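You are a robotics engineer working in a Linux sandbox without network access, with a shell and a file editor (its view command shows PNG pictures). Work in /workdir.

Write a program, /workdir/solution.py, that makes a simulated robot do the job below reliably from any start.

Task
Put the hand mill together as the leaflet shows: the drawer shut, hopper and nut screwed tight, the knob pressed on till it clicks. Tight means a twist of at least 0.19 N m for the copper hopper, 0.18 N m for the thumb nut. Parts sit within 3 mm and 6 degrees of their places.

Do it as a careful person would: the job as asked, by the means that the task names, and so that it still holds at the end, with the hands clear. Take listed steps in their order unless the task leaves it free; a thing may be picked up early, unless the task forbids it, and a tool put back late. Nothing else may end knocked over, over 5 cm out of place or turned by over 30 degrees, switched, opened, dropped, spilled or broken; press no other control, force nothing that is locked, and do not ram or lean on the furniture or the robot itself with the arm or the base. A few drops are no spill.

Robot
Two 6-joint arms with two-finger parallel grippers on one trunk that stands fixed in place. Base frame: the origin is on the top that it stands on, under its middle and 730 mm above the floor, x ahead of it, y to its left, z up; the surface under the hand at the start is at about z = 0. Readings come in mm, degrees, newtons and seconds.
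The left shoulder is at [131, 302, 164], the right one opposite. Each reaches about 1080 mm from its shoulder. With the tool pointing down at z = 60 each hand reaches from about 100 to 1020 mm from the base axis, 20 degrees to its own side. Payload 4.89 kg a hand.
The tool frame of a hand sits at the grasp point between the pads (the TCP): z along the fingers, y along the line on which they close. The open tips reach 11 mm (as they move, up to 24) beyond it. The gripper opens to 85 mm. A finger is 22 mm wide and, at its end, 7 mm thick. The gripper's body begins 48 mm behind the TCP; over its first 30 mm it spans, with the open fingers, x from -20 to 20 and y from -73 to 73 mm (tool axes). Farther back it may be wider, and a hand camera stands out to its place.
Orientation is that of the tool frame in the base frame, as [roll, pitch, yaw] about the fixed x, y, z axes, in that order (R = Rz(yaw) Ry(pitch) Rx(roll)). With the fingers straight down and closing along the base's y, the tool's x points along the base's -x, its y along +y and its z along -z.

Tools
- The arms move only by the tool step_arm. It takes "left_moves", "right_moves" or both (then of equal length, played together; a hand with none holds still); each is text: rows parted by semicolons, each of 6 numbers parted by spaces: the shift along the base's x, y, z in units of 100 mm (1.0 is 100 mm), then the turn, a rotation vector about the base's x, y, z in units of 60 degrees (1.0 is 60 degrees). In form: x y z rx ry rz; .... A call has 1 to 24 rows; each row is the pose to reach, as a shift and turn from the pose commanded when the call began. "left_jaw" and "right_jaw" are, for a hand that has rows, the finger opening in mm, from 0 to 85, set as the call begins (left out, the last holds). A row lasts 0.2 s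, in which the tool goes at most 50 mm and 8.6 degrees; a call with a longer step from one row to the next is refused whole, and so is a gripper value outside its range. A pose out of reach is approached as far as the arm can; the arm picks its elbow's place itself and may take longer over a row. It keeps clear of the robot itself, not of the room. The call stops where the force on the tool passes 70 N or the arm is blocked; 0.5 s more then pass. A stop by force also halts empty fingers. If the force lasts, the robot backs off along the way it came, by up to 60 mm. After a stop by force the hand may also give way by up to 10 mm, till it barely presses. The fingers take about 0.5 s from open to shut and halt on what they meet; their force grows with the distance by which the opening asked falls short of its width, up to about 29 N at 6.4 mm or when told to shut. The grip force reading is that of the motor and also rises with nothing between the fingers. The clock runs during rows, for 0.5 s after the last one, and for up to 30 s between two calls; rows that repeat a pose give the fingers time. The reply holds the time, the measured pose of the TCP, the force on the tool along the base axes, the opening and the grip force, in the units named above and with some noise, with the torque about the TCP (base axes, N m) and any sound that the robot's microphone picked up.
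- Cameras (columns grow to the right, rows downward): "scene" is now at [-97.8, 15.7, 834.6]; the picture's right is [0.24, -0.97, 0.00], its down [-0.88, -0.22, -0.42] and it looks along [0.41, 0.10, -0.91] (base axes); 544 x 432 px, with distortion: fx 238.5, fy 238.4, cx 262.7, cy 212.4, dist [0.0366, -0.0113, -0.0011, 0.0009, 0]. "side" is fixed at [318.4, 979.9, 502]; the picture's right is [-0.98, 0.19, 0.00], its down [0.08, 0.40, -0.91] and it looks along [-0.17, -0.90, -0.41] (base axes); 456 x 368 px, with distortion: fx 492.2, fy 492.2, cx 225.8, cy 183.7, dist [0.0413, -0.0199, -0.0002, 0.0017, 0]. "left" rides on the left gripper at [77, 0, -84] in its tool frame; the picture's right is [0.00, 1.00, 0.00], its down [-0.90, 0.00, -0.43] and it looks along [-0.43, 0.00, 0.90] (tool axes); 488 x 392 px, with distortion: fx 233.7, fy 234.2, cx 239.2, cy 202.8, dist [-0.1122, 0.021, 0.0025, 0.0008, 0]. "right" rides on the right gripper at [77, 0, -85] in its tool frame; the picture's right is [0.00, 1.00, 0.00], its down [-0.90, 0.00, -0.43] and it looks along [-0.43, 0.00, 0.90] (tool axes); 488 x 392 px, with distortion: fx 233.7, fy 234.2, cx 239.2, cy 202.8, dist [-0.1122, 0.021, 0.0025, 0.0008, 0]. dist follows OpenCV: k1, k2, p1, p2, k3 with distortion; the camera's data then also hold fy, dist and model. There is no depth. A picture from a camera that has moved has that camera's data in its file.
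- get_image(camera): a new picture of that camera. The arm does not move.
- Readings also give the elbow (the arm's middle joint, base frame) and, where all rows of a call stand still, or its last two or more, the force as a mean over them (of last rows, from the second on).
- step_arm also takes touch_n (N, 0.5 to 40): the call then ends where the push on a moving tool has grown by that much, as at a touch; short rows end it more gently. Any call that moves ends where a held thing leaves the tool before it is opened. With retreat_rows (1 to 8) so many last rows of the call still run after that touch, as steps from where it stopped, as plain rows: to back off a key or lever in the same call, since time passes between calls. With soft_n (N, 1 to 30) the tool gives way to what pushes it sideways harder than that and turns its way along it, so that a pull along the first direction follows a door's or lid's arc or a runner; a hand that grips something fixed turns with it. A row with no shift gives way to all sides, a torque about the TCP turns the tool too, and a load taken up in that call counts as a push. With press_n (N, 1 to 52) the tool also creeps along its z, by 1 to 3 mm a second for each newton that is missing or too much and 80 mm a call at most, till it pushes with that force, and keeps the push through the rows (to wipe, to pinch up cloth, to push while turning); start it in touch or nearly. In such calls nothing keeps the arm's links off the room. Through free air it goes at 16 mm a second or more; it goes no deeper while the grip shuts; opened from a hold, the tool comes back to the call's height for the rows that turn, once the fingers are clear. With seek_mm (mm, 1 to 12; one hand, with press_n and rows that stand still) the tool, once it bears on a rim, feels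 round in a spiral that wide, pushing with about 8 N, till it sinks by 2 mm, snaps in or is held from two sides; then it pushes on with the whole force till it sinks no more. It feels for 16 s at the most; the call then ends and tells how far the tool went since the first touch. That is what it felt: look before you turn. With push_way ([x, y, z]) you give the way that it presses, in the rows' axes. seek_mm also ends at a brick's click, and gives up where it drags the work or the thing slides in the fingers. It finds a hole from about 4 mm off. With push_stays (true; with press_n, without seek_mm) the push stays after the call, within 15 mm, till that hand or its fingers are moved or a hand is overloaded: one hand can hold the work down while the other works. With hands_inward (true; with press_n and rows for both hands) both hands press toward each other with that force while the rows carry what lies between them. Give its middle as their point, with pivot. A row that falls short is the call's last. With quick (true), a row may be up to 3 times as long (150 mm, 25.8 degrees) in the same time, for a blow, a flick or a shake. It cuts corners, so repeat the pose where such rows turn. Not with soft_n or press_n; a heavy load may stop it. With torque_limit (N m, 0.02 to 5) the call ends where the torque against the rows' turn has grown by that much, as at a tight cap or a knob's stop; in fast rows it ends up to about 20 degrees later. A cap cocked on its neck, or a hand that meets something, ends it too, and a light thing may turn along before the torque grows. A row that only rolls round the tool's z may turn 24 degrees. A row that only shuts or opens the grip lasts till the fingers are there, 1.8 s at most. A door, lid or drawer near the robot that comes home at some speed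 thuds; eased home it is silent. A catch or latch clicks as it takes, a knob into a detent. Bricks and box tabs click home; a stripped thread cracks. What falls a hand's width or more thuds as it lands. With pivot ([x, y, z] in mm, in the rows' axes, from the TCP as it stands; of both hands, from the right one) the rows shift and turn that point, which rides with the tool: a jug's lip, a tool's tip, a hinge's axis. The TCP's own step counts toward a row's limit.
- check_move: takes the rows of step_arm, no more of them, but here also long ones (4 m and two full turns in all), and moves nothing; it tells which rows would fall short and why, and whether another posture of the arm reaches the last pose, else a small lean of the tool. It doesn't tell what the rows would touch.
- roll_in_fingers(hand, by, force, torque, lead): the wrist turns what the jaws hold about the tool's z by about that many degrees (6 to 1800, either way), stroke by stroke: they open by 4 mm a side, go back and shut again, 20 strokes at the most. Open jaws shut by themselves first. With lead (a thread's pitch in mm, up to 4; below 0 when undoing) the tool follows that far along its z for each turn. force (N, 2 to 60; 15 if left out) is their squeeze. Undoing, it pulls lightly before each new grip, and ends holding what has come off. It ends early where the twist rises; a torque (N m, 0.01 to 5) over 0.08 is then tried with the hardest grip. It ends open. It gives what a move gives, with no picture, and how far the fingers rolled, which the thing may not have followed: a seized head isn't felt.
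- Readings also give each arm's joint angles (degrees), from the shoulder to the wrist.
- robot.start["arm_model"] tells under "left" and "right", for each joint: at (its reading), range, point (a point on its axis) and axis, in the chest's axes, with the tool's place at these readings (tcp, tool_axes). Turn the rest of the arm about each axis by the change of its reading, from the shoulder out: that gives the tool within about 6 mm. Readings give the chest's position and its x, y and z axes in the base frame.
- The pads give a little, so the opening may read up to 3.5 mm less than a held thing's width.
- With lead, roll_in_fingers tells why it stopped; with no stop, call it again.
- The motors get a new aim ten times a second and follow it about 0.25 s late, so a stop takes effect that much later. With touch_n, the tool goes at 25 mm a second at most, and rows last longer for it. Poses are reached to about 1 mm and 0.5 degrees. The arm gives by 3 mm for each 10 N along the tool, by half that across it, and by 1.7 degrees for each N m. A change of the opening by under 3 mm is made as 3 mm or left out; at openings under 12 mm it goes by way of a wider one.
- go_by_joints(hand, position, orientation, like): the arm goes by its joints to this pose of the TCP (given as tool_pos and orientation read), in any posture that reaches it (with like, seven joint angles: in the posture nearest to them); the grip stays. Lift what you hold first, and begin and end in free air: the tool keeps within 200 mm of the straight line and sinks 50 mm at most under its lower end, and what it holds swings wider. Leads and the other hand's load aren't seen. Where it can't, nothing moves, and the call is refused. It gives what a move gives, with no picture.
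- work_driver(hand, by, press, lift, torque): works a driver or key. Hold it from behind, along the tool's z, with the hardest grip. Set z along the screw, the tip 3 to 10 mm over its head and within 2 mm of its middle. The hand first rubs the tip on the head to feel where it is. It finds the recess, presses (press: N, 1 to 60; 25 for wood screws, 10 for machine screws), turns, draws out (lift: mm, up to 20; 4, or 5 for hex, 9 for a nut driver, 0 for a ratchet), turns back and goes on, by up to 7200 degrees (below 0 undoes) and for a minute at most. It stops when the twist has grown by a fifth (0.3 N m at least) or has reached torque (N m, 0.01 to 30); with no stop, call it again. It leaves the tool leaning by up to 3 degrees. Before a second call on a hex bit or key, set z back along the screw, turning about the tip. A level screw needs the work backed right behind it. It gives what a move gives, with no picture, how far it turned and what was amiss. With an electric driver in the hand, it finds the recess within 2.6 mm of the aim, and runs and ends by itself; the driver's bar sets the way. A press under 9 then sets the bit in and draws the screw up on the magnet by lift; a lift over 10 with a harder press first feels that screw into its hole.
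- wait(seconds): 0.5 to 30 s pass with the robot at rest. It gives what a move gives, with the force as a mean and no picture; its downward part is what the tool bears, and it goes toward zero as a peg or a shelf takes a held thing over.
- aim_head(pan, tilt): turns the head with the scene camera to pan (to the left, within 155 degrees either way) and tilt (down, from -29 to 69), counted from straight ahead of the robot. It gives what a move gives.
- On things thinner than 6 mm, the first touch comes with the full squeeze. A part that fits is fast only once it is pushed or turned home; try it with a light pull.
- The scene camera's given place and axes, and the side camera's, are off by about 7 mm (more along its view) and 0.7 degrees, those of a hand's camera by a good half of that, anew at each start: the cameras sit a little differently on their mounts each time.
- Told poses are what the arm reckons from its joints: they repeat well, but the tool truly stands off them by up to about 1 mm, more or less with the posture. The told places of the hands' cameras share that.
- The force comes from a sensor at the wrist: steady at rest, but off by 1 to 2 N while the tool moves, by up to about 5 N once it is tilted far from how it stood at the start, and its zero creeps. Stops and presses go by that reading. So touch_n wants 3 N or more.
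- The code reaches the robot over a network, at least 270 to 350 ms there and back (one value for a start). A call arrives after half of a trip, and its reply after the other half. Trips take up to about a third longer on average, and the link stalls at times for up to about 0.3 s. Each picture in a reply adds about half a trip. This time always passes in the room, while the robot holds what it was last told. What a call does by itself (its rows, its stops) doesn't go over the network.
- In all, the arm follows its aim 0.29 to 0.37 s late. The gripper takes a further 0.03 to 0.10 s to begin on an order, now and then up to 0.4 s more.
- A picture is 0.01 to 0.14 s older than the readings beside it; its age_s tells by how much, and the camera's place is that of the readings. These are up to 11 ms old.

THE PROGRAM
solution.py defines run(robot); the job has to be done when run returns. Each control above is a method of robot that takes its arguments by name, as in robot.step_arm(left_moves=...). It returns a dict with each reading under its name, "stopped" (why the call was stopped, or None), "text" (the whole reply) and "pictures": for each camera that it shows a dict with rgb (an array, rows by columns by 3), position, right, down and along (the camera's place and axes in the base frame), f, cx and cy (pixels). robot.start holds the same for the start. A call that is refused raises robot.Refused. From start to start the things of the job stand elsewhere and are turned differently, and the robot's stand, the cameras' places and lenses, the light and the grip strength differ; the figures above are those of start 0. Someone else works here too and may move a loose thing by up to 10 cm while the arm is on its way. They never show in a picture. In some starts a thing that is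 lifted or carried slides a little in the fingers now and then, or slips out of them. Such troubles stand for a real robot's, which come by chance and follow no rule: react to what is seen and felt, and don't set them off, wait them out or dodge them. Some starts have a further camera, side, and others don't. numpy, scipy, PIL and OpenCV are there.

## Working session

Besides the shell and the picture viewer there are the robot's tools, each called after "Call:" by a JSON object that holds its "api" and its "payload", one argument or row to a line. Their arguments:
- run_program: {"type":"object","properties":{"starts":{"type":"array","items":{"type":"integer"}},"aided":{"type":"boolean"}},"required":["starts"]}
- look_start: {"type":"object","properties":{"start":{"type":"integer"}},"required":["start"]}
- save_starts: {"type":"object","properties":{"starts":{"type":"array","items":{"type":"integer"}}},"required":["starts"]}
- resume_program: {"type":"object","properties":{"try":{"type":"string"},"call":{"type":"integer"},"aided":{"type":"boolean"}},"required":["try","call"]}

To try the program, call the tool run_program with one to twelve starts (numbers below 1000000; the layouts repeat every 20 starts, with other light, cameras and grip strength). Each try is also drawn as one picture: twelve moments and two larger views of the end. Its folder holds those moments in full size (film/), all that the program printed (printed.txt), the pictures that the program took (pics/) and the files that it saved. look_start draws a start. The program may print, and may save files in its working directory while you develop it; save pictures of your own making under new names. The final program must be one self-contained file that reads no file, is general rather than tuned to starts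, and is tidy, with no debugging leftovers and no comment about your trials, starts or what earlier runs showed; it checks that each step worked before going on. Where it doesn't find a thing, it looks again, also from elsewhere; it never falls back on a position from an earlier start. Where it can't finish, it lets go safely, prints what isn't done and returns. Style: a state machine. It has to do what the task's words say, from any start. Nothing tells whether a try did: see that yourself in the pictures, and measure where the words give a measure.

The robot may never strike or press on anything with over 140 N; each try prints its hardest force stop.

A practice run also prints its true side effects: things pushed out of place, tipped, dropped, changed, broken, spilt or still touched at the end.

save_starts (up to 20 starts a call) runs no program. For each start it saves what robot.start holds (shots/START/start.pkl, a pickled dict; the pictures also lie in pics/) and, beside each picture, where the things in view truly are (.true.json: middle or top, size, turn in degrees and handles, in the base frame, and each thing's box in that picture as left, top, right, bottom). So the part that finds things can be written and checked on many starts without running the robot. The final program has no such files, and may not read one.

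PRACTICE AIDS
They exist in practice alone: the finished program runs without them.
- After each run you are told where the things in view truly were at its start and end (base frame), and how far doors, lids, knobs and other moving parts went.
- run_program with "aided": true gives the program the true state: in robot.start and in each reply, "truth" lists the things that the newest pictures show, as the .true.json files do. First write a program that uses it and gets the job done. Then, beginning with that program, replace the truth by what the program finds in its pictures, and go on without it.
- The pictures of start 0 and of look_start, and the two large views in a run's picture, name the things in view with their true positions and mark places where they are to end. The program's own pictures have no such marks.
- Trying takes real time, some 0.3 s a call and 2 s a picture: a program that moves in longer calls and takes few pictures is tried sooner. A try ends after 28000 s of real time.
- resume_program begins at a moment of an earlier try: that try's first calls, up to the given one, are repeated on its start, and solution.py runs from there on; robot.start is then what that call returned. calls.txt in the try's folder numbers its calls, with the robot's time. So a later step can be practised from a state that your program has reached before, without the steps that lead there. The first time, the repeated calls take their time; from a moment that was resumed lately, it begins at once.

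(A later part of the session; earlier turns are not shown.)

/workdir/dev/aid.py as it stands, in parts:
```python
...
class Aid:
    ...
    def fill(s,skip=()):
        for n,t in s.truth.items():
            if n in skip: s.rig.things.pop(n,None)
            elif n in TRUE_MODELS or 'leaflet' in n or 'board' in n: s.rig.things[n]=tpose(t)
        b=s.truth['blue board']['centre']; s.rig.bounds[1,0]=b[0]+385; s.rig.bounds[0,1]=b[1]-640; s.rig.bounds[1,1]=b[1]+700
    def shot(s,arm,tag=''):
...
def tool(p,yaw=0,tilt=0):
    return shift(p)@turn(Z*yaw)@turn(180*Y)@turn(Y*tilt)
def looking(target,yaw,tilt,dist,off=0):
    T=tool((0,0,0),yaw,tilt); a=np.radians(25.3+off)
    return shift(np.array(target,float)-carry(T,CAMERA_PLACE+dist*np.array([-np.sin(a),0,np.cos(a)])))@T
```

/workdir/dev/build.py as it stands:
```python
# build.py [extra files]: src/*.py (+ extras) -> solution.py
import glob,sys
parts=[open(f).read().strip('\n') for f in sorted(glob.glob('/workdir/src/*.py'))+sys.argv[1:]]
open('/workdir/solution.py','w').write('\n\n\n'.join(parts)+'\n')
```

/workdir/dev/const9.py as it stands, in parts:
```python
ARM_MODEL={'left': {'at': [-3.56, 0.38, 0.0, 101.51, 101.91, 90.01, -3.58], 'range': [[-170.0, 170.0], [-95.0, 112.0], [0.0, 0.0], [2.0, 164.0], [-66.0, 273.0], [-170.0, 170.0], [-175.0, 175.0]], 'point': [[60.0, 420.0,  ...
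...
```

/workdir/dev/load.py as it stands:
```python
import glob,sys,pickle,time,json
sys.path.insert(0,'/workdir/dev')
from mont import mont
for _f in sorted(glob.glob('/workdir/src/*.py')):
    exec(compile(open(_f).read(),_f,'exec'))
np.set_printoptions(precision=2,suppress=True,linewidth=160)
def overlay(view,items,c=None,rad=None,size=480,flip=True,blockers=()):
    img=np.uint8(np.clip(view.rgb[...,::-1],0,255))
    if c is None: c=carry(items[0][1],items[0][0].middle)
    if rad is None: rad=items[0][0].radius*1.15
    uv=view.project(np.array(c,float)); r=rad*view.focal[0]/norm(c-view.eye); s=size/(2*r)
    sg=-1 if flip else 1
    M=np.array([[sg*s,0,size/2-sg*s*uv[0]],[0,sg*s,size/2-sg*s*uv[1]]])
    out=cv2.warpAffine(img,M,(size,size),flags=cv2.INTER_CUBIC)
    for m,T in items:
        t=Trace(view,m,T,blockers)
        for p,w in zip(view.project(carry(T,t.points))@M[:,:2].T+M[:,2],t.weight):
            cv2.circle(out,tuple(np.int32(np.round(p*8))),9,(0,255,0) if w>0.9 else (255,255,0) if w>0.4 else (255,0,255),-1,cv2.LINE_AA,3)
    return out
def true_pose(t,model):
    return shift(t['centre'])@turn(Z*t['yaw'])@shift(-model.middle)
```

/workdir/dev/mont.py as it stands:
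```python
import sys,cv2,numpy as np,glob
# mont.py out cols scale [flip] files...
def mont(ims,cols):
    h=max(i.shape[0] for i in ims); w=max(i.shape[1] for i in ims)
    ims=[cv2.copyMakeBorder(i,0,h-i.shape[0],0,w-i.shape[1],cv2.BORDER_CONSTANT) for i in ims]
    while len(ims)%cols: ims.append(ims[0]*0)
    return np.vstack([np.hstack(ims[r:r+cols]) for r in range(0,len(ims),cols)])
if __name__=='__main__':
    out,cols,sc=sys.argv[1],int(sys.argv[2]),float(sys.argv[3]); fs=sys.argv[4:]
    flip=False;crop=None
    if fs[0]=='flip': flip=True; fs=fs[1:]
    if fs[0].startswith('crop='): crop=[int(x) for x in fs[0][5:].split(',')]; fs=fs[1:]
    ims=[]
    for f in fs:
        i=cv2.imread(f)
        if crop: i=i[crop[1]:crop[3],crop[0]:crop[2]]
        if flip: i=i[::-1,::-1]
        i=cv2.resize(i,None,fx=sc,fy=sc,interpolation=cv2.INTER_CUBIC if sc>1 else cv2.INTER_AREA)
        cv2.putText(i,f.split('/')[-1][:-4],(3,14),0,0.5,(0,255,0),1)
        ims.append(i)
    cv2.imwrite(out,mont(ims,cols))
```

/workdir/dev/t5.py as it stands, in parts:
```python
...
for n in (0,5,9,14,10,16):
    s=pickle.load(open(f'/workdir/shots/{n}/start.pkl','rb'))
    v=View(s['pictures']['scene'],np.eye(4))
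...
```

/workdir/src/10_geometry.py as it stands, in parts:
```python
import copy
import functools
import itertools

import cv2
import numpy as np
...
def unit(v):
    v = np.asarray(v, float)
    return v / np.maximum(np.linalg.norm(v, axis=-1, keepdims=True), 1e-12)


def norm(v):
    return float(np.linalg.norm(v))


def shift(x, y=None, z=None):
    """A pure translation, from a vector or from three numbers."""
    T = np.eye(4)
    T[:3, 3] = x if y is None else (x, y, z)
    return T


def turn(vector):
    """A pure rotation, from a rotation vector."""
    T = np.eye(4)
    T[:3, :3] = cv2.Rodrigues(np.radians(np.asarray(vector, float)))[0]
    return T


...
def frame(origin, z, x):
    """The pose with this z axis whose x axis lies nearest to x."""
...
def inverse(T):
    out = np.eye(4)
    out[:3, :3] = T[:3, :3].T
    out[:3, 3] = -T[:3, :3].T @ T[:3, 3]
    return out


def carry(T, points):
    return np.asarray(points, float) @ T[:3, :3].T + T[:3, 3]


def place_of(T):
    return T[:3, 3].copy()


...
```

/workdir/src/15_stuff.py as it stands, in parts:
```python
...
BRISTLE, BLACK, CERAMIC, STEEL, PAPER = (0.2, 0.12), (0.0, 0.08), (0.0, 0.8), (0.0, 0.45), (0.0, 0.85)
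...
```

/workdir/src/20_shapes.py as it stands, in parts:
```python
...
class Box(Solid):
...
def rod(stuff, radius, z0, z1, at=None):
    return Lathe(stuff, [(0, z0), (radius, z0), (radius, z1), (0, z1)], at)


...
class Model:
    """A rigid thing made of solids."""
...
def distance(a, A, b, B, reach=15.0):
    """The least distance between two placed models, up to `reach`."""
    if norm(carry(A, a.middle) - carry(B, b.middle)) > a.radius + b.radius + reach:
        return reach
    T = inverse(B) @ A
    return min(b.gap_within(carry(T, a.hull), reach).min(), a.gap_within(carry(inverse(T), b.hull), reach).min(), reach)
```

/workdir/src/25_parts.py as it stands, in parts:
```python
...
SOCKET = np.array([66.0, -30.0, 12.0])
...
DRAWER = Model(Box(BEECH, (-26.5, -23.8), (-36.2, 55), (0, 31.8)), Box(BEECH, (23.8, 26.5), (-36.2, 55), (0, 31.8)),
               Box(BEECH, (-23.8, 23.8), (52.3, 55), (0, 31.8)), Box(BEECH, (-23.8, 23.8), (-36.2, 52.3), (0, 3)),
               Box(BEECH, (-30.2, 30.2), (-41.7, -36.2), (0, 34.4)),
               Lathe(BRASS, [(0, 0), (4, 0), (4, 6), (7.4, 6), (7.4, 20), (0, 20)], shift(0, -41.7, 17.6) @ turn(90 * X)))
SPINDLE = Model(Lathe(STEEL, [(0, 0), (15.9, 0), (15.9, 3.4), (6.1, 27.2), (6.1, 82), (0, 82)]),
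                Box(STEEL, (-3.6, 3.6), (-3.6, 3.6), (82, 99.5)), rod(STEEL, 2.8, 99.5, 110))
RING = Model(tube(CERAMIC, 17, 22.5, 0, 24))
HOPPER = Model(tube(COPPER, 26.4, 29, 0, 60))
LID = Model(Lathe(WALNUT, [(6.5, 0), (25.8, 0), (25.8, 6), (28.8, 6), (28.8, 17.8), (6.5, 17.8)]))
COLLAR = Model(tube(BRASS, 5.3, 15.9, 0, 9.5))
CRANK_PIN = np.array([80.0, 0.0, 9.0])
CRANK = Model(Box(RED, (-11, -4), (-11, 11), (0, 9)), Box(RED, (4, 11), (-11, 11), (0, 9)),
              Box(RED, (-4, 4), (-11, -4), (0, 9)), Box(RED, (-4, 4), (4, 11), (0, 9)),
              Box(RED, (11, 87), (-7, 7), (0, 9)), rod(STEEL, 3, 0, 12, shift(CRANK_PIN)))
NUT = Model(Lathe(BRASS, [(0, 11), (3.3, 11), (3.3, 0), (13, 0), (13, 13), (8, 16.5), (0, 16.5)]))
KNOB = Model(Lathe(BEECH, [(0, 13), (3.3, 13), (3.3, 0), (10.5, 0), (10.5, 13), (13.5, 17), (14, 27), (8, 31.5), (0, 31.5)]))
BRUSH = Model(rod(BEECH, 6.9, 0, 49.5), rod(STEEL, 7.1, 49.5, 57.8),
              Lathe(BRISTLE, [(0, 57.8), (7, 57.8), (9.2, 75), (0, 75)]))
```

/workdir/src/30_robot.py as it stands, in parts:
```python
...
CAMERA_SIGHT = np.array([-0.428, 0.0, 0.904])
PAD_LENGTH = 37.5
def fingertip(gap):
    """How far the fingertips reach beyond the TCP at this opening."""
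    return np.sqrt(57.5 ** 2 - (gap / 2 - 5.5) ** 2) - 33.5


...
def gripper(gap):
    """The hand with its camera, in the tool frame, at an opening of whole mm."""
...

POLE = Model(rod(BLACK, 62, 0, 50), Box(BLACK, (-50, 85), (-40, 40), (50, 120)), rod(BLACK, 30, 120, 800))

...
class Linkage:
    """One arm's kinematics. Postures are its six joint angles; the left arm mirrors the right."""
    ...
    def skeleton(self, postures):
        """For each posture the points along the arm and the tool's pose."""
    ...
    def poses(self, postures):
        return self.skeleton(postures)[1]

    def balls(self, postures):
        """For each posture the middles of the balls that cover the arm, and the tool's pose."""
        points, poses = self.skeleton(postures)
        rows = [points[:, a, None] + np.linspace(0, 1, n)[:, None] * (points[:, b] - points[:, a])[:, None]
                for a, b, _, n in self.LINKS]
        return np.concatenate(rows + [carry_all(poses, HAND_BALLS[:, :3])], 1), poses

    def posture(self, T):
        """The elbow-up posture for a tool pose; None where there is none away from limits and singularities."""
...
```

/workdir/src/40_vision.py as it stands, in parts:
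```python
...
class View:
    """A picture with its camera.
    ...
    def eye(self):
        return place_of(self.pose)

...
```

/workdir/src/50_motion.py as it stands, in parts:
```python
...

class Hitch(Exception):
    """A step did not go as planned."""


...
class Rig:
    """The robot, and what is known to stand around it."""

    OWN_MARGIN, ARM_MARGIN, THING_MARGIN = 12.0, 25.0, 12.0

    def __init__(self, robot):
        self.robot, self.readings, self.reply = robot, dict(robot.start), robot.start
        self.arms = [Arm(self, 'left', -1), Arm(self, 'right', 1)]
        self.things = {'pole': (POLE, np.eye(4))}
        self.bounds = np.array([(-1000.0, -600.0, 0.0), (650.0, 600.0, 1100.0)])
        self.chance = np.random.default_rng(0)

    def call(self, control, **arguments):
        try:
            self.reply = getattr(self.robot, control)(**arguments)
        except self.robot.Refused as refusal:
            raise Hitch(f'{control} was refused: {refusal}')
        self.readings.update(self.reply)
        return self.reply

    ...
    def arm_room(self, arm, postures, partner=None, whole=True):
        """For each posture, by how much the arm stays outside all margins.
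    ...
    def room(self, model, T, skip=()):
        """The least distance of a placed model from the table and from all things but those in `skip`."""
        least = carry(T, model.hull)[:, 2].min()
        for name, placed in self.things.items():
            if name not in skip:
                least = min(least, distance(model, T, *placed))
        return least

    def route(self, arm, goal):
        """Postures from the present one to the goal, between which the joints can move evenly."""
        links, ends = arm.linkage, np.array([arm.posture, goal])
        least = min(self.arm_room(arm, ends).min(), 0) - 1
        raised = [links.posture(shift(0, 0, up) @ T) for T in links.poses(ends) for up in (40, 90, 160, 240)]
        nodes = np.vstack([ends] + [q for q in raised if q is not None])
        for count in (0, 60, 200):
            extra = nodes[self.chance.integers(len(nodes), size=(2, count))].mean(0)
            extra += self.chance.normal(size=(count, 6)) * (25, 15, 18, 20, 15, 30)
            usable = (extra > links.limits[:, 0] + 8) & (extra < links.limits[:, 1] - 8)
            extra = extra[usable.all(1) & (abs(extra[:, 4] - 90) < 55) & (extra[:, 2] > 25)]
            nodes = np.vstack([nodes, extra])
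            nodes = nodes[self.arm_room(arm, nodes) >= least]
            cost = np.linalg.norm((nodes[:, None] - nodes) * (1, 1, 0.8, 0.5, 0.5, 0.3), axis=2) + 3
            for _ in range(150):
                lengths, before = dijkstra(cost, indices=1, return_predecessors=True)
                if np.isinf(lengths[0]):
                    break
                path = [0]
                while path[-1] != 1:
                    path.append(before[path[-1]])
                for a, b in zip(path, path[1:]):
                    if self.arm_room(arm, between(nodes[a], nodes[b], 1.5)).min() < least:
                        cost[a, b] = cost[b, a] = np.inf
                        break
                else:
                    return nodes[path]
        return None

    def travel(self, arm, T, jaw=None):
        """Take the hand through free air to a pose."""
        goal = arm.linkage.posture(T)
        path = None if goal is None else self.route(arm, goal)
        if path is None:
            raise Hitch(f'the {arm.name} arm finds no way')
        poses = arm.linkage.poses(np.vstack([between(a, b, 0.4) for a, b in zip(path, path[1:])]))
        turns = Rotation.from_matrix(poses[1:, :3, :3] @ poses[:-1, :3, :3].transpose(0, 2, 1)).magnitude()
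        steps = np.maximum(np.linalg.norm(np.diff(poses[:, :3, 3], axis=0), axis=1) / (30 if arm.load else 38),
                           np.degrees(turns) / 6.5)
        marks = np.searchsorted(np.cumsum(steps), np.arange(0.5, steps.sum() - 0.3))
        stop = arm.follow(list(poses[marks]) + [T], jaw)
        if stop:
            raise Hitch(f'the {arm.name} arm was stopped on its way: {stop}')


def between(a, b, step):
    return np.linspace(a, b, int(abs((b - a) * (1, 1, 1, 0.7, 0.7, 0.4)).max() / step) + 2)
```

View /workdir/runs/016_start9/film.png

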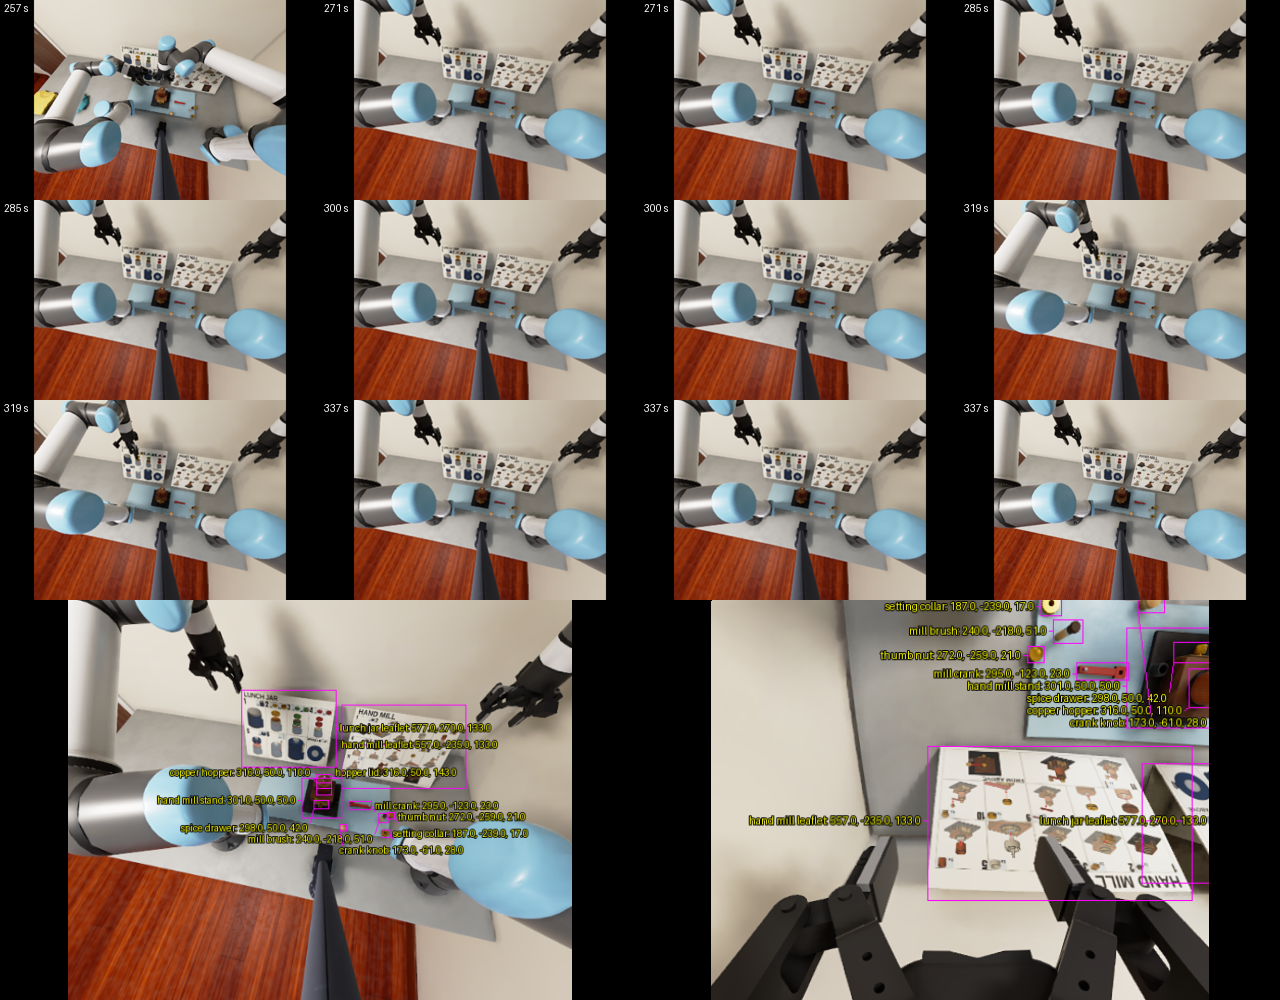

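```bash
cd /workdir; ls runs/016_start9 runs/016_start9/film runs/016_start9/pics; cat > dev/t7.py <<'EOF'
from load import *
exec(open('aid.py').read()); exec(open('const9.py').read())
s=pickle.load(open('/workdir/shots/9/start.pkl','rb'))
l=Linkage(s['arm_model']['right'],shift(0,0,164),1)
for f in sorted(glob.glob('/workdir/runs/016_start9/pics/*right.json')+glob.glob('/workdir/runs/016_start9/film/*.json')):
    d=json.load(open(f)); 
    if 'position' not in d: print(f,str(d)[:200]); continue
    C=frame(d['position'],d['along'],d['right'])
    M=frame([77,0,-85],CAMERA_SIGHT,Y); T=C@inverse(M); q=l.posture(T)
    print(f,place_of(T),q)
    if q is not None: print(l.skeleton(q)[0][0].round())
S=pickle.load(open('/workdir/runs/016_start9/shots.pkl','rb'))
cv2.imwrite('/workdir/pics/a.png',mont([overlay(View(s,np.eye(4)),[(POLE,np.eye(4))],c=(10,0,70),rad=140,size=600) for s in S],2))
EOF
cd dev; python3 t7.py
```

```text
runs/016_start9:
calls.txt
checks.pkl
film
film.png
pics
printed.txt
shots.pkl
solution.py

runs/016_start9/film:
00_257s.png
01_271s.png
02_271s.png
03_285s.png
04_285s.png
05_300s.png
06_300s.png
07_319s.png
08_319s.png
09_337s.png
10_337s.png
11_337s.png

runs/016_start9/pics:
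119_right.json
119_right.png
238_left.json
238_left.png
244_right.json
244_right.png
/workdir/runs/016_start9/pics/119_right.json [314.86  52.8  270.19] [ 47.13   4.73  96.38 101.18  89.82  46.06]
[[  60. -420.   20.]
 [  60. -420.  104.]
 [  60. -420.  164.]
 [ -41. -326.  164.]
 [ -17. -300.  588.]
 [  79. -390.  588.]
 [ 340. -108.  512.]
 [ 247.  -21.  512.]
 [ 315.   52.  512.]
 [ 315.   52.  412.]]
/workdir/runs/016_start9/pics/244_right.json [142.17 -20.02 198.01] [  45.83   -8.09  119.41   96.53   69.27 -127.04]
[[  60. -420.   20.]
 [  60. -420.  104.]
 [  60. -420.  164.]
 [ -39. -324.  164.]
 [ -81. -367.  585.]
 [  13. -458.  585.]
 [ 268. -196.  442.]
 [ 177. -108.  442.]
 [ 244.  -38.  417.]
 [ 202.  -31.  326.]]
```

View /workdir/pics/a.png

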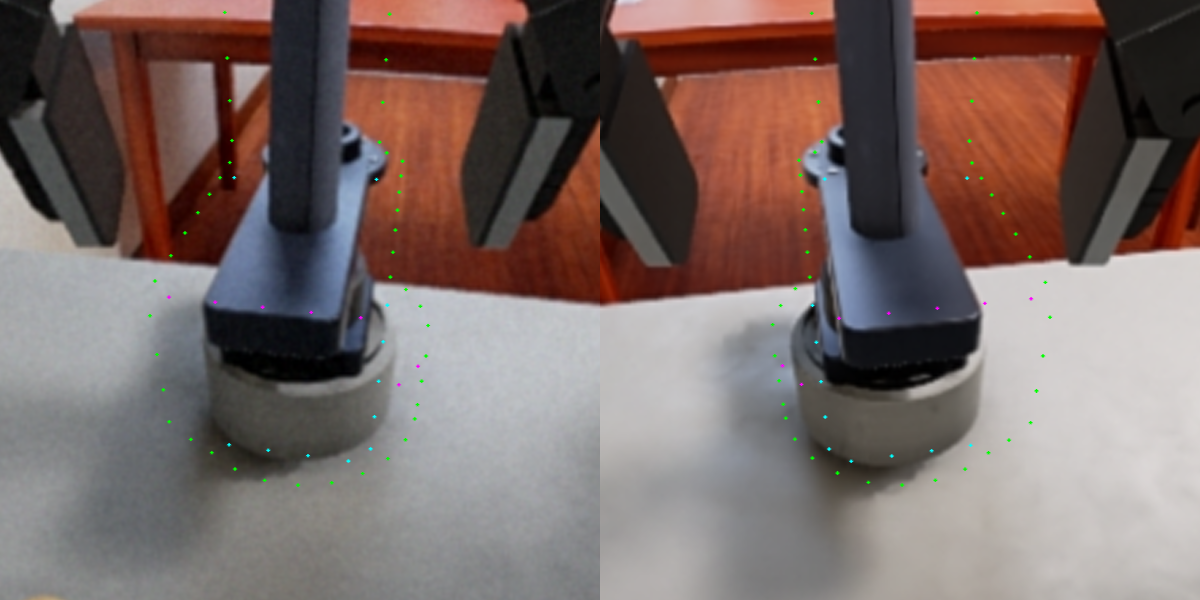

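```bash
cd /workdir; cat > dev/exp.py <<'EOF'
def run(robot):
    robot.start.setdefault('arm_model',ARM_MODEL)
    a=Aid(robot); rig=a.rig; L,R=a.L,a.R
    print(robot.start['text'])
    print(R.linkage.skeleton(R.posture)[0][0].round())
    rig.call('get_image',camera='scene'); rig.call('get_image',camera='side')
    rig.call('aim_head',pan=-55,tilt=20); rig.call('get_image',camera='scene')
    rig.call('aim_head',pan=0,tilt=20); rig.call('get_image',camera='scene')
EOF
python3 dev/build.py dev/aid.py dev/const9.py dev/exp.py
```

```text
(no output)
```

Call:
{"api": "resume_program", "payload": {
  "try": "016_start9",
  "call": 211,
  "aided": true
}}

```text
start 9: the program ran to its end; ended at 341 s after 6 calls; force stops 0; side effects: pressed on wallx- with the arm or base; picture: runs/017_start9/film.png
truly, at the start (base frame, mm): hand mill stand middle [300.0, 50.0, 50.0], turned -90.0 degrees; spice drawer middle [252.0, 200.0, 30.0], turned -90.0 degrees; cone spindle middle [238.0, 336.0, 67.0], turned -23.0 degrees; grinding ring middle [385.0, 334.0, 24.0], turned 123.0 degrees; hopper lid middle [359.0, -137.0, 21.0], turned -24.0 degrees; setting collar middle [187.0, -239.0, 17.0], turned -16.0 degrees; mill crank middle [295.0, -123.0, 23.0], turned -90.0 degrees; mill brush middle [240.0, -218.0, 51.0], turned -90.0 degrees; copper hopper middle [380.0, 200.0, 42.0], turned -90.0 degrees; thumb nut middle [272.0, -259.0, 21.0], turned 142.0 degrees; crank knob middle [173.0, -61.0, 28.0], turned -4.0 degrees; lunch jar leaflet middle [577.0, 270.0, 133.0], turned -90.0 degrees; hand mill leaflet middle [557.0, -235.0, 133.0], turned -92.0 degrees; blue board middle [300.0, 50.0, 6.0], turned -90.0 degrees
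truly, at the end (base frame, mm): hand mill stand middle [301.0, 50.0, 50.0], turned -90.0 degrees; spice drawer middle [298.0, 50.0, 42.0], turned -90.0 degrees; cone spindle middle [315.0, 50.0, 129.0], turned 16.0 degrees; hopper lid middle [316.0, 50.0, 143.0], turned -14.0 degrees; setting collar middle [187.0, -239.0, 17.0], turned -16.0 degrees; mill crank middle [295.0, -123.0, 23.0], turned -90.0 degrees; mill brush middle [240.0, -218.0, 51.0], turned -90.0 degrees; copper hopper middle [316.0, 50.0, 110.0], turned -83.0 degrees; thumb nut middle [272.0, -259.0, 21.0], turned 142.0 degrees; crank knob middle [173.0, -61.0, 28.0], turned -4.0 degrees; hand mill leaflet middle [557.0, -235.0, 133.0], turned -92.0 degrees; lunch jar leaflet middle [577.0, 270.0, 133.0], turned -90.0 degrees
time_s: 334.6
left_tool_pos: [429.3, 399.3, 429.9]
left_orientation: [179.9, 0.1, 179.6]
left_force: [0.4, 0.2, 0.0]
left_wrist_torque: [-0.03, 0.04, 0.0]
left_finger_gap: 71.3
left_grip_force: 0.1
left_joint angles: [-18.0, -18.3, 0.0, 92.9, 74.8, 90.1, -18.4]
left_elbow: [-64.9, 371.9, 567.1]
right_tool_pos: [424.2, -276.0, 367.2]
right_orientation: [174.0, 1.3, -136.2]
right_force: [0.0, -0.2, -0.6]
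right_wrist_torque: [0.03, 0.01, 0.01]
right_finger_gap: 75.2
right_grip_force: 0.1
right_joint angles: [-1.8, -15.8, 0.0, 99.8, 80.6, 84.9, -45.8]
right_elbow: [-55.9, -409.0, 573.0]
right joints allow a turn about the tool's z of: [220.0, -130.0]
chest position: [-0.0, -0.1, 164.0]
chest axes: [[1.0, 0.0, 0.0], [0.0, 1.0, 0.0], [0.0, 0.0, 1.0]]
head pan, tilt: [10.3, 64.3]
hardest press of base, trunk or arm so far: 390 N
stops so far: 1
[[  60. -420.   20.]
 [  60. -420.  104.]
 [  60. -420.  164.]
 [  64. -282.  164.]
 [ -51. -279.  573.]
 [ -55. -409.  573.]
 [ 334. -422.  614.]
 [ 338. -295.  614.]
 [ 438. -298.  608.]
 [ 432. -289.  509.]]
```

```bash
cd /workdir; python3 dev/mont.py pics/a.png 2 1.2 $(ls runs/017_start9/pics/*.png | tail -4)
```

```text
(no output)
```

View /workdir/pics/a.png

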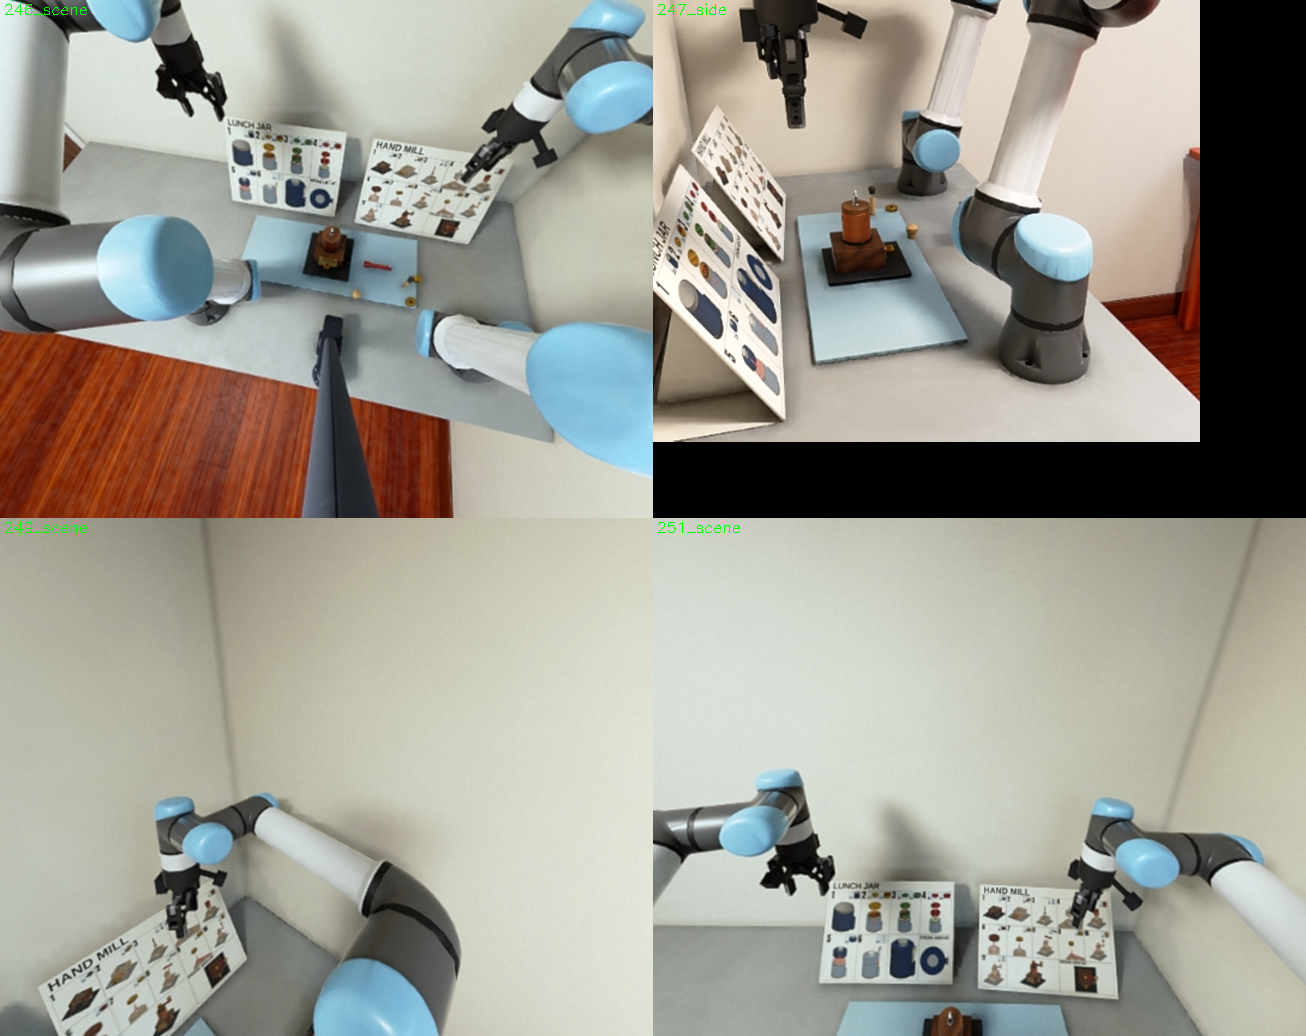

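```bash
cd /workdir; cat > dev/fake.py <<'EOF'
from load import *
exec(open('/workdir/dev/aid.py').read())
class Fake:
    class Refused(Exception): pass
    def __init__(s,n):
        s.start=pickle.load(open(f'/workdir/shots/{n}/start.pkl','rb'))
        T={}
        for f in glob.glob(f'/workdir/shots/{n}/pics/*.true.json'):
            d=json.load(open(f))
            for t in (d if isinstance(d,list) else d['things']): T[t['name']]=t
        s.start['truth']=list(T.values())
def put(arm,T,gap=85):
    q=arm.linkage.posture(T); r=arm.rig.readings; h=arm.name
    r[h+'_tool_pos']=place_of(T); r[h+'_orientation']=Rotation.from_matrix(T[:3,:3]).as_euler('xyz',degrees=True); r[h+'_joint angles']=np.insert(q,2,0); r[h+'_finger_gap']=gap
EOF
cat > dev/t8.py <<'EOF'
from fake import *
a=Aid(Fake(9)); a.fill(); rig=a.rig; L,R=a.L,a.R
put(L,tool((430,400,430))); put(R,looking((20,0,50),120,-25,300))
goal=R.linkage.posture(looking((20,0,50),170,-25,300)); print(R.posture,goal,rig.arm_room(R,np.array([R.posture,goal])))
for k in range(4):
    p=rig.route(R,goal); print(p)
    if p is not None: print(R.linkage.poses(p)[:,:3,3], R.linkage.balls(np.vstack([between(x,y,1) for x,y in zip(p,p[1:])]))[0].reshape(-1,3).min(0))
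put(R,tool((430,-400,430))); print(R.linkage.skeleton(R.posture)[0][0])
qs=between(R.linkage.posture(looking((20,0,50),120,-25,300)),R.posture,5)
for q in qs: print(q,R.linkage.poses(q)[0,:3,3],R.linkage.skeleton(q)[0][0,5])
EOF
cd dev; python3 t8.py; cat ../runs/016_start9/printed.txt | tail -5
```

```text
[ 36.81 -43.89 142.47 101.75  65.19 -82.49] [  45.66   -8.25  119.48   96.49   69.58 -127.01] [-70.06  54.64]
[[  36.81  -43.89  142.47  101.75   65.19  -82.49]
 [  45.66   -8.25  119.48   96.49   69.58 -127.01]]
[[  82.82 -108.79  198.04]
 [ 143.7   -21.87  198.04]] [-258.63 -591.06   20.  ]
[[  36.81  -43.89  142.47  101.75   65.19  -82.49]
 [  45.66   -8.25  119.48   96.49   69.58 -127.01]]
[[  82.82 -108.79  198.04]
 [ 143.7   -21.87  198.04]] [-258.63 -591.06   20.  ]
[[  36.81  -43.89  142.47  101.75   65.19  -82.49]
 [  45.66   -8.25  119.48   96.49   69.58 -127.01]]
[[  82.82 -108.79  198.04]
 [ 143.7   -21.87  198.04]] [-258.63 -591.06   20.  ]
[[  36.81  -43.89  142.47  101.75   65.19  -82.49]
 [  45.66   -8.25  119.48   96.49   69.58 -127.01]]
[[  82.82 -108.79  198.04]
 [ 143.7   -21.87  198.04]] [-258.63 -591.06   20.  ]
[[  60.   -420.1    20.  ]
 [  60.   -420.1   104.  ]
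 [  60.   -420.1   164.  ]
 [ 102.9  -288.91  164.  ]
 [ -22.96 -247.75  567.93]
 [ -63.68 -372.27  567.93]
 [ 295.46 -489.72  671.99]
 [ 334.94 -369.01  671.99]
 [ 429.97 -400.09  671.99]
 [ 429.97 -400.09  572.  ]]
[ 36.81 -43.89 142.47 101.75  65.19 -82.49] [  82.82 -108.79  198.04] [-180.13 -591.06  470.35]
[ 31.82 -41.55 137.95  99.28  67.44 -76.64] [ 126.17 -112.09  220.22] [-183.26 -562.78  482.13]
[ 26.83 -39.21 133.43  96.82  69.7  -70.79] [ 168.92 -120.76  242.29] [-182.96 -535.1   493.37]
[ 21.83 -36.87 128.91  94.35  71.96 -64.93] [ 210.43 -134.71  264.2 ] [-179.36 -508.44  504.07]
[ 16.84 -34.53 124.39  91.88  74.21 -59.08] [ 250.08 -153.75  285.92] [-172.64 -483.19  514.2 ]
[ 11.85 -32.19 119.87  89.41  76.47 -53.23] [ 287.25 -177.64  307.43] [-163.06 -459.72  523.74]
[  6.86 -29.85 115.35  86.94  78.72 -47.37] [ 321.38 -206.03  328.68] [-150.89 -438.39  532.69]
[  1.86 -27.51 110.83  84.48  80.98 -41.52] [ 351.94 -238.56  349.64] [-136.47 -419.47  541.02]
[ -3.13 -25.17 106.31  82.01  83.23 -35.67] [ 378.47 -274.75  370.29] [-120.13 -403.22  548.72]
[ -8.12 -22.83 101.79  79.54  85.49 -29.81] [ 400.54 -314.11  390.59] [-102.28 -389.85  555.78]
[-13.12 -20.49  97.27  77.07  87.74 -23.96] [ 417.8  -356.09  410.5 ] [ -83.32 -379.5   562.18]
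[-18.11 -18.15  92.75  74.6   90.   -18.11] [ 429.97 -400.09  430.  ] [ -63.68 -372.27  567.93]
right [221. 321. 142.] own 110 other -14 pole 35 right hand would fall short: row 11 (row 11: the arm would meet the other arm; short by 51.0 mm and 0.0 degrees; no clear posture 
left [  60. -137.  174.] own 142 other 66 pole 2 every row is in reach
right [ 225. -240.  129.] own 50 other 402 pole 179 every row is in reach
step_arm was refused: row 19 steps farther than a row can; nothing moved
the right arm was stopped on its way: stopped in row 19 (right hand): the arm was blocked (forearm on something outside); the commanded pose is now the measured one
```

```bash
cd /workdir; python3 - <<'EOF'
p='src/50_motion.py'; s=open(p).read()
s=s.replace("OWN_MARGIN, ARM_MARGIN, THING_MARGIN = 12.0, 25.0, 12.0","OWN_MARGIN, ARM_MARGIN, THING_MARGIN = 24.0, 18.0, 10.0")
s=s.replace('''        least = min(self.arm_room(arm, ends).min(), 0) - 1
''','''        lack = min(self.arm_room(arm, ends[:1])[0], 0) - 2

        def free(postures):
            """A margin that is broken at the start has to be regained on the first stretch."""
            away = np.linalg.norm((postures - ends[0]) * JOINT_WEIGHTS, axis=1)
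            return self.arm_room(arm, postures) >= np.interp(away, (4, 20), (lack, -2))

        if not free(ends).all():
            return None
''')
s=s.replace("nodes = nodes[self.arm_room(arm, nodes) >= least]","nodes = nodes[free(nodes)]")
s=s.replace("(nodes[:, None] - nodes) * (1, 1, 0.8, 0.5, 0.5, 0.3)","(nodes[:, None] - nodes) * JOINT_WEIGHTS")
s=s.replace("if self.arm_room(arm, between(nodes[a], nodes[b], 1.5)).min() < least:","if not free(between(nodes[a], nodes[b], 1.0)).all():")
s=s.replace("abs((b - a) * (1, 1, 1, 0.7, 0.7, 0.4)).max()","abs((b - a) * JOINT_WEIGHTS).max()")
s=s.replace('''class Hitch(Exception):''','''JOINT_WEIGHTS = np.array([1, 1, 0.8, 0.5, 0.5, 0.3])


class Hitch(Exception):''')
s=s.replace('''        marks = np.searchsorted(np.cumsum(steps), np.arange(0.5, steps.sum() - 0.3))
''','''        marks = np.searchsorted(np.cumsum(steps), np.linspace(0, steps.sum(), int(steps.sum()) + 2)[1:-1])
''')
s=s.replace("between(a, b, 0.4)","between(a, b, 0.2)")
open(p,'w').write(s)
p='src/30_robot.py'; s=open(p).read()
s=s.replace("POLE = Model(rod(BLACK, 62, 0, 50), Box(BLACK, (-50, 85), (-40, 40), (50, 120)), rod(BLACK, 30, 120, 800))",
"POLE = Model(rod(BLACK, 47, 0, 80), Box(BLACK, (-90, 84), (-25, 25), (80, 108)),\n             Box(BLACK, (-20, 20), (-16, 16), (108, 760)), Box(BLACK, (-170, 40), (-90, 90), (760, 900)))")
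open(p,'w').write(s)
p='dev/aid.py'; s=open(p).read()
s=s.replace("b[0]+385","b[0]+375").replace("b[1]-640","b[1]-650")
open(p,'w').write(s)
EOF
cd dev; python3 t7.py >/dev/null
```

```text
(no output)
```

View /workdir/pics/a.png

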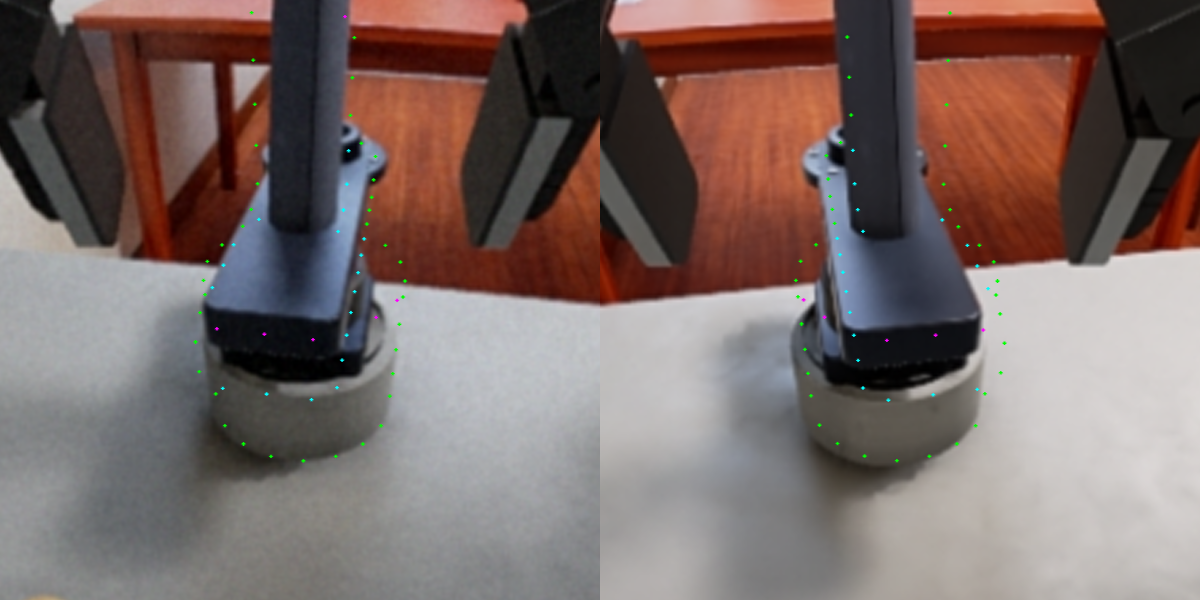

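```bash
cd /workdir; python3 - <<'EOF'
p='src/30_robot.py'; s=open(p).read()
s=s.replace("POLE = Model(rod(BLACK, 47, 0, 80), Box(BLACK, (-90, 84), (-25, 25), (80, 108)),\n",
"POLE = Model(rod(BLACK, 47, 0, 42), Box(BLACK, (-45, 45), (-30, 30), (42, 80)), Box(BLACK, (-90, 80), (-25, 25), (80, 112)),\n")
open(p,'w').write(s)
p='src/10_geometry.py'; s=open(p).read()
s=s.replace("import copy\nimport functools\nimport itertools\n","import copy\nimport functools\nimport itertools\nfrom dataclasses import dataclass\n")
open(p,'w').write(s)
EOF
cat >> src/25_parts.py <<'EOF'


@dataclass(frozen=True, eq=False)
class Part:
    name: str
    model: Model
    seat: np.ndarray      # its pose in the stand's frame
    entry: np.ndarray     # from the seat to where it is free of the mill, in the stand's frame
    band: tuple           # the pads meet it at this width, between these heights
    holds: tuple          # points of its middle plane to take it by
    rests: tuple          # the turns in which it can lie on a flat top, upright first
    leans: tuple = (0, 60)   # least and most lean of the hand that sets it in
    round: bool = True


def about_y(*angles):
    return tuple(Y * angle for angle in angles)


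def heights(*zs):
    return tuple(Z * z for z in zs)


PARTS = {part.name: part for part in (
    Part('drawer', DRAWER, turn(Z * 0) @ shift(0, -13.6, 12), Y * -96, (53, 0, 31.8), ((0, -20, 18), (0, -8, 18)),
         (Y * 0, Y * 90, Y * -90, X * -90, Y * 180), (0, 40), round=False),
    Part('spindle', SPINDLE, shift(0, 0, 62), Z * 14, (12.2, 28, 82), heights(62, 50), about_y(0, 97)),
    Part('ring', RING, shift(0, 0, 68), Z * 104, (45, 0, 24), heights(18, 13), about_y(0, 90)),
    Part('hopper', HOPPER, shift(0, 0, 68), Z * 104, (58, 0, 60), heights(52, 40, 30, 10), about_y(0, 90, 180), (0, 0)),
    Part('lid', LID, shift(0, 0, 122), Z * 50, (57.6, 6, 17.8), heights(13), about_y(0, 90, 180), (0, 20)),
    Part('collar', COLLAR, shift(0, 0, 142), Z * 30, (31.8, 0, 9.5), heights(5.5), about_y(0, 90), (0, 10)),
    Part('crank', CRANK, shift(0, 0, 152), Z * 20, (22, 0, 9), heights(5), (X * 0, X * 90, X * -90, X * 180),
         (0, 10), round=False),
    Part('nut', NUT, shift(0, 0, 161), Z * 11, (26, 0, 13), heights(7), about_y(0, 90, 180), (0, 0)),
    Part('knob', KNOB, shift(CRANK_PIN + Z * 152), Z * 12, (28, 17, 27), heights(22), about_y(0, 81, 180), (0, 0)),
    Part('brush', BRUSH, shift(SOCKET), Z * 21, (13.8, 0, 57), heights(44, 36), about_y(0, 88)))}
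EOF
cat > src/60_grasps.py <<'EOF'
# ======================================================================================
# Grasps: how a part can be taken where it lies, and set down where it is wanted.
# ======================================================================================

def pointing(place, yaw=0.0, lean=0.0):
    """A tool pose with the fingers down, turned by `yaw`, then leant so that the camera's side rises."""
    return shift(place) @ turn(Z * yaw) @ turn(Y * (180 + lean))


@dataclass(frozen=True, eq=False)
class Grip:
    """The hand's pose in a part's frame, but for a turn about the part's axis."""
    pose: np.ndarray
    lean: float
    cost: float


@functools.lru_cache(None)
def grips(part):
    """The grips in which the pads cover enough of the part."""
    width, low, high = part.band
    tip, found = fingertip(width), []
    for (rank, hold), lean, bite in itertools.product(enumerate(part.holds), range(-180, 180, 10), (12, 8, 4, 1, -2)):
        pose = pointing(hold, 0, lean) @ shift(0, 0, bite - tip)
        line = carry(inverse(pose), np.linspace((0, hold[1], low), (0, hold[1], high), 41))
        covered = ((abs(line[:, 0]) < 11) & (line[:, 2] < tip) & (line[:, 2] > tip - PAD_LENGTH)).mean()
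        share = min(covered * (high - low) / min(high - low, 18), 1)
        if share > 0.5 and distance(gripper(int(width) + 12), pose, part.model, np.eye(4)) > 2:
            found.append(Grip(pose, lean, 2 * rank + 25 * (1 - share) + 0.2 * (12 - bite)))
    return found


@dataclass
class Reach:
    """A pose of the hand, and the pose in free air from which it is reached in a straight line."""
    pose: np.ndarray
    clear: np.ndarray


@dataclass
class Move:
    """A planned move of a part by one arm."""
    arm: Arm
    take: Reach
    opening: float
    goal: np.ndarray   # the part's pose at the end
    give: Reach        # the hand's pose as the part enters


class Planner:
    def __init__(self, rig):
        self.rig = rig

    def reachable(self, arm, T, whole=False):
        posture = arm.linkage.posture(T)
        return posture is not None and self.rig.arm_room(arm, posture, arm.partner_posture, whole)[0] >= 0

    def way_out(self, arm, T, gap, load=None, least=50.0, ways=None):
        """A pose in free air that a straight line from T leads to; None if there is none."""
        back, y = -T[:3, 2], T[:3, 1]
        start, held, arm.load = arm.linkage.posture(T), arm.load, load
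        try:
            for way in ways or (unit(back + 0.5 * (Z - y * y[2])), back, Z):
                for length in np.arange(10.0, 230.0, 12.0):
                    pose, margin = shift(way * length) @ T, min(length / 8, 6)
                    posture = arm.linkage.posture(pose)
                    if (not self.reachable(arm, pose) or abs(posture - start).max() > 60
                            or self.rig.room(gripper(round(gap)), pose) < margin
                            or load and self.rig.room(load[0], pose @ load[1]) < margin - 1):
                        break
                    if length >= least and self.reachable(arm, pose, whole=True):
                        return pose
            return None
        finally:
            arm.load = held

    def hand_fits(self, arm, T, gaps, margin):
        return self.reachable(arm, T) and all(self.rig.room(gripper(round(gap)), T) >= margin for gap in gaps)

    def taking(self, arm, part, P, T):
        """How the hand gets to T around a part that lies at P, with which opening; None if it can't."""
        width = part.band[0]
        for opening in (width + 22, width + 12):
            if self.hand_fits(arm, T, (width, opening), 1.2):
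                with self.rig.without(part.name):
                    lifts = self.way_out(arm, T, width, (part.model, inverse(T) @ P), ways=(Z, unit(Z - T[:3, 2])))
                clear = self.way_out(arm, T, opening, least=70) if lifts is not None else None
                if clear is not None:
                    return Reach(T, clear), opening
        return None
EOF
echo
```

```text
(no output)
```

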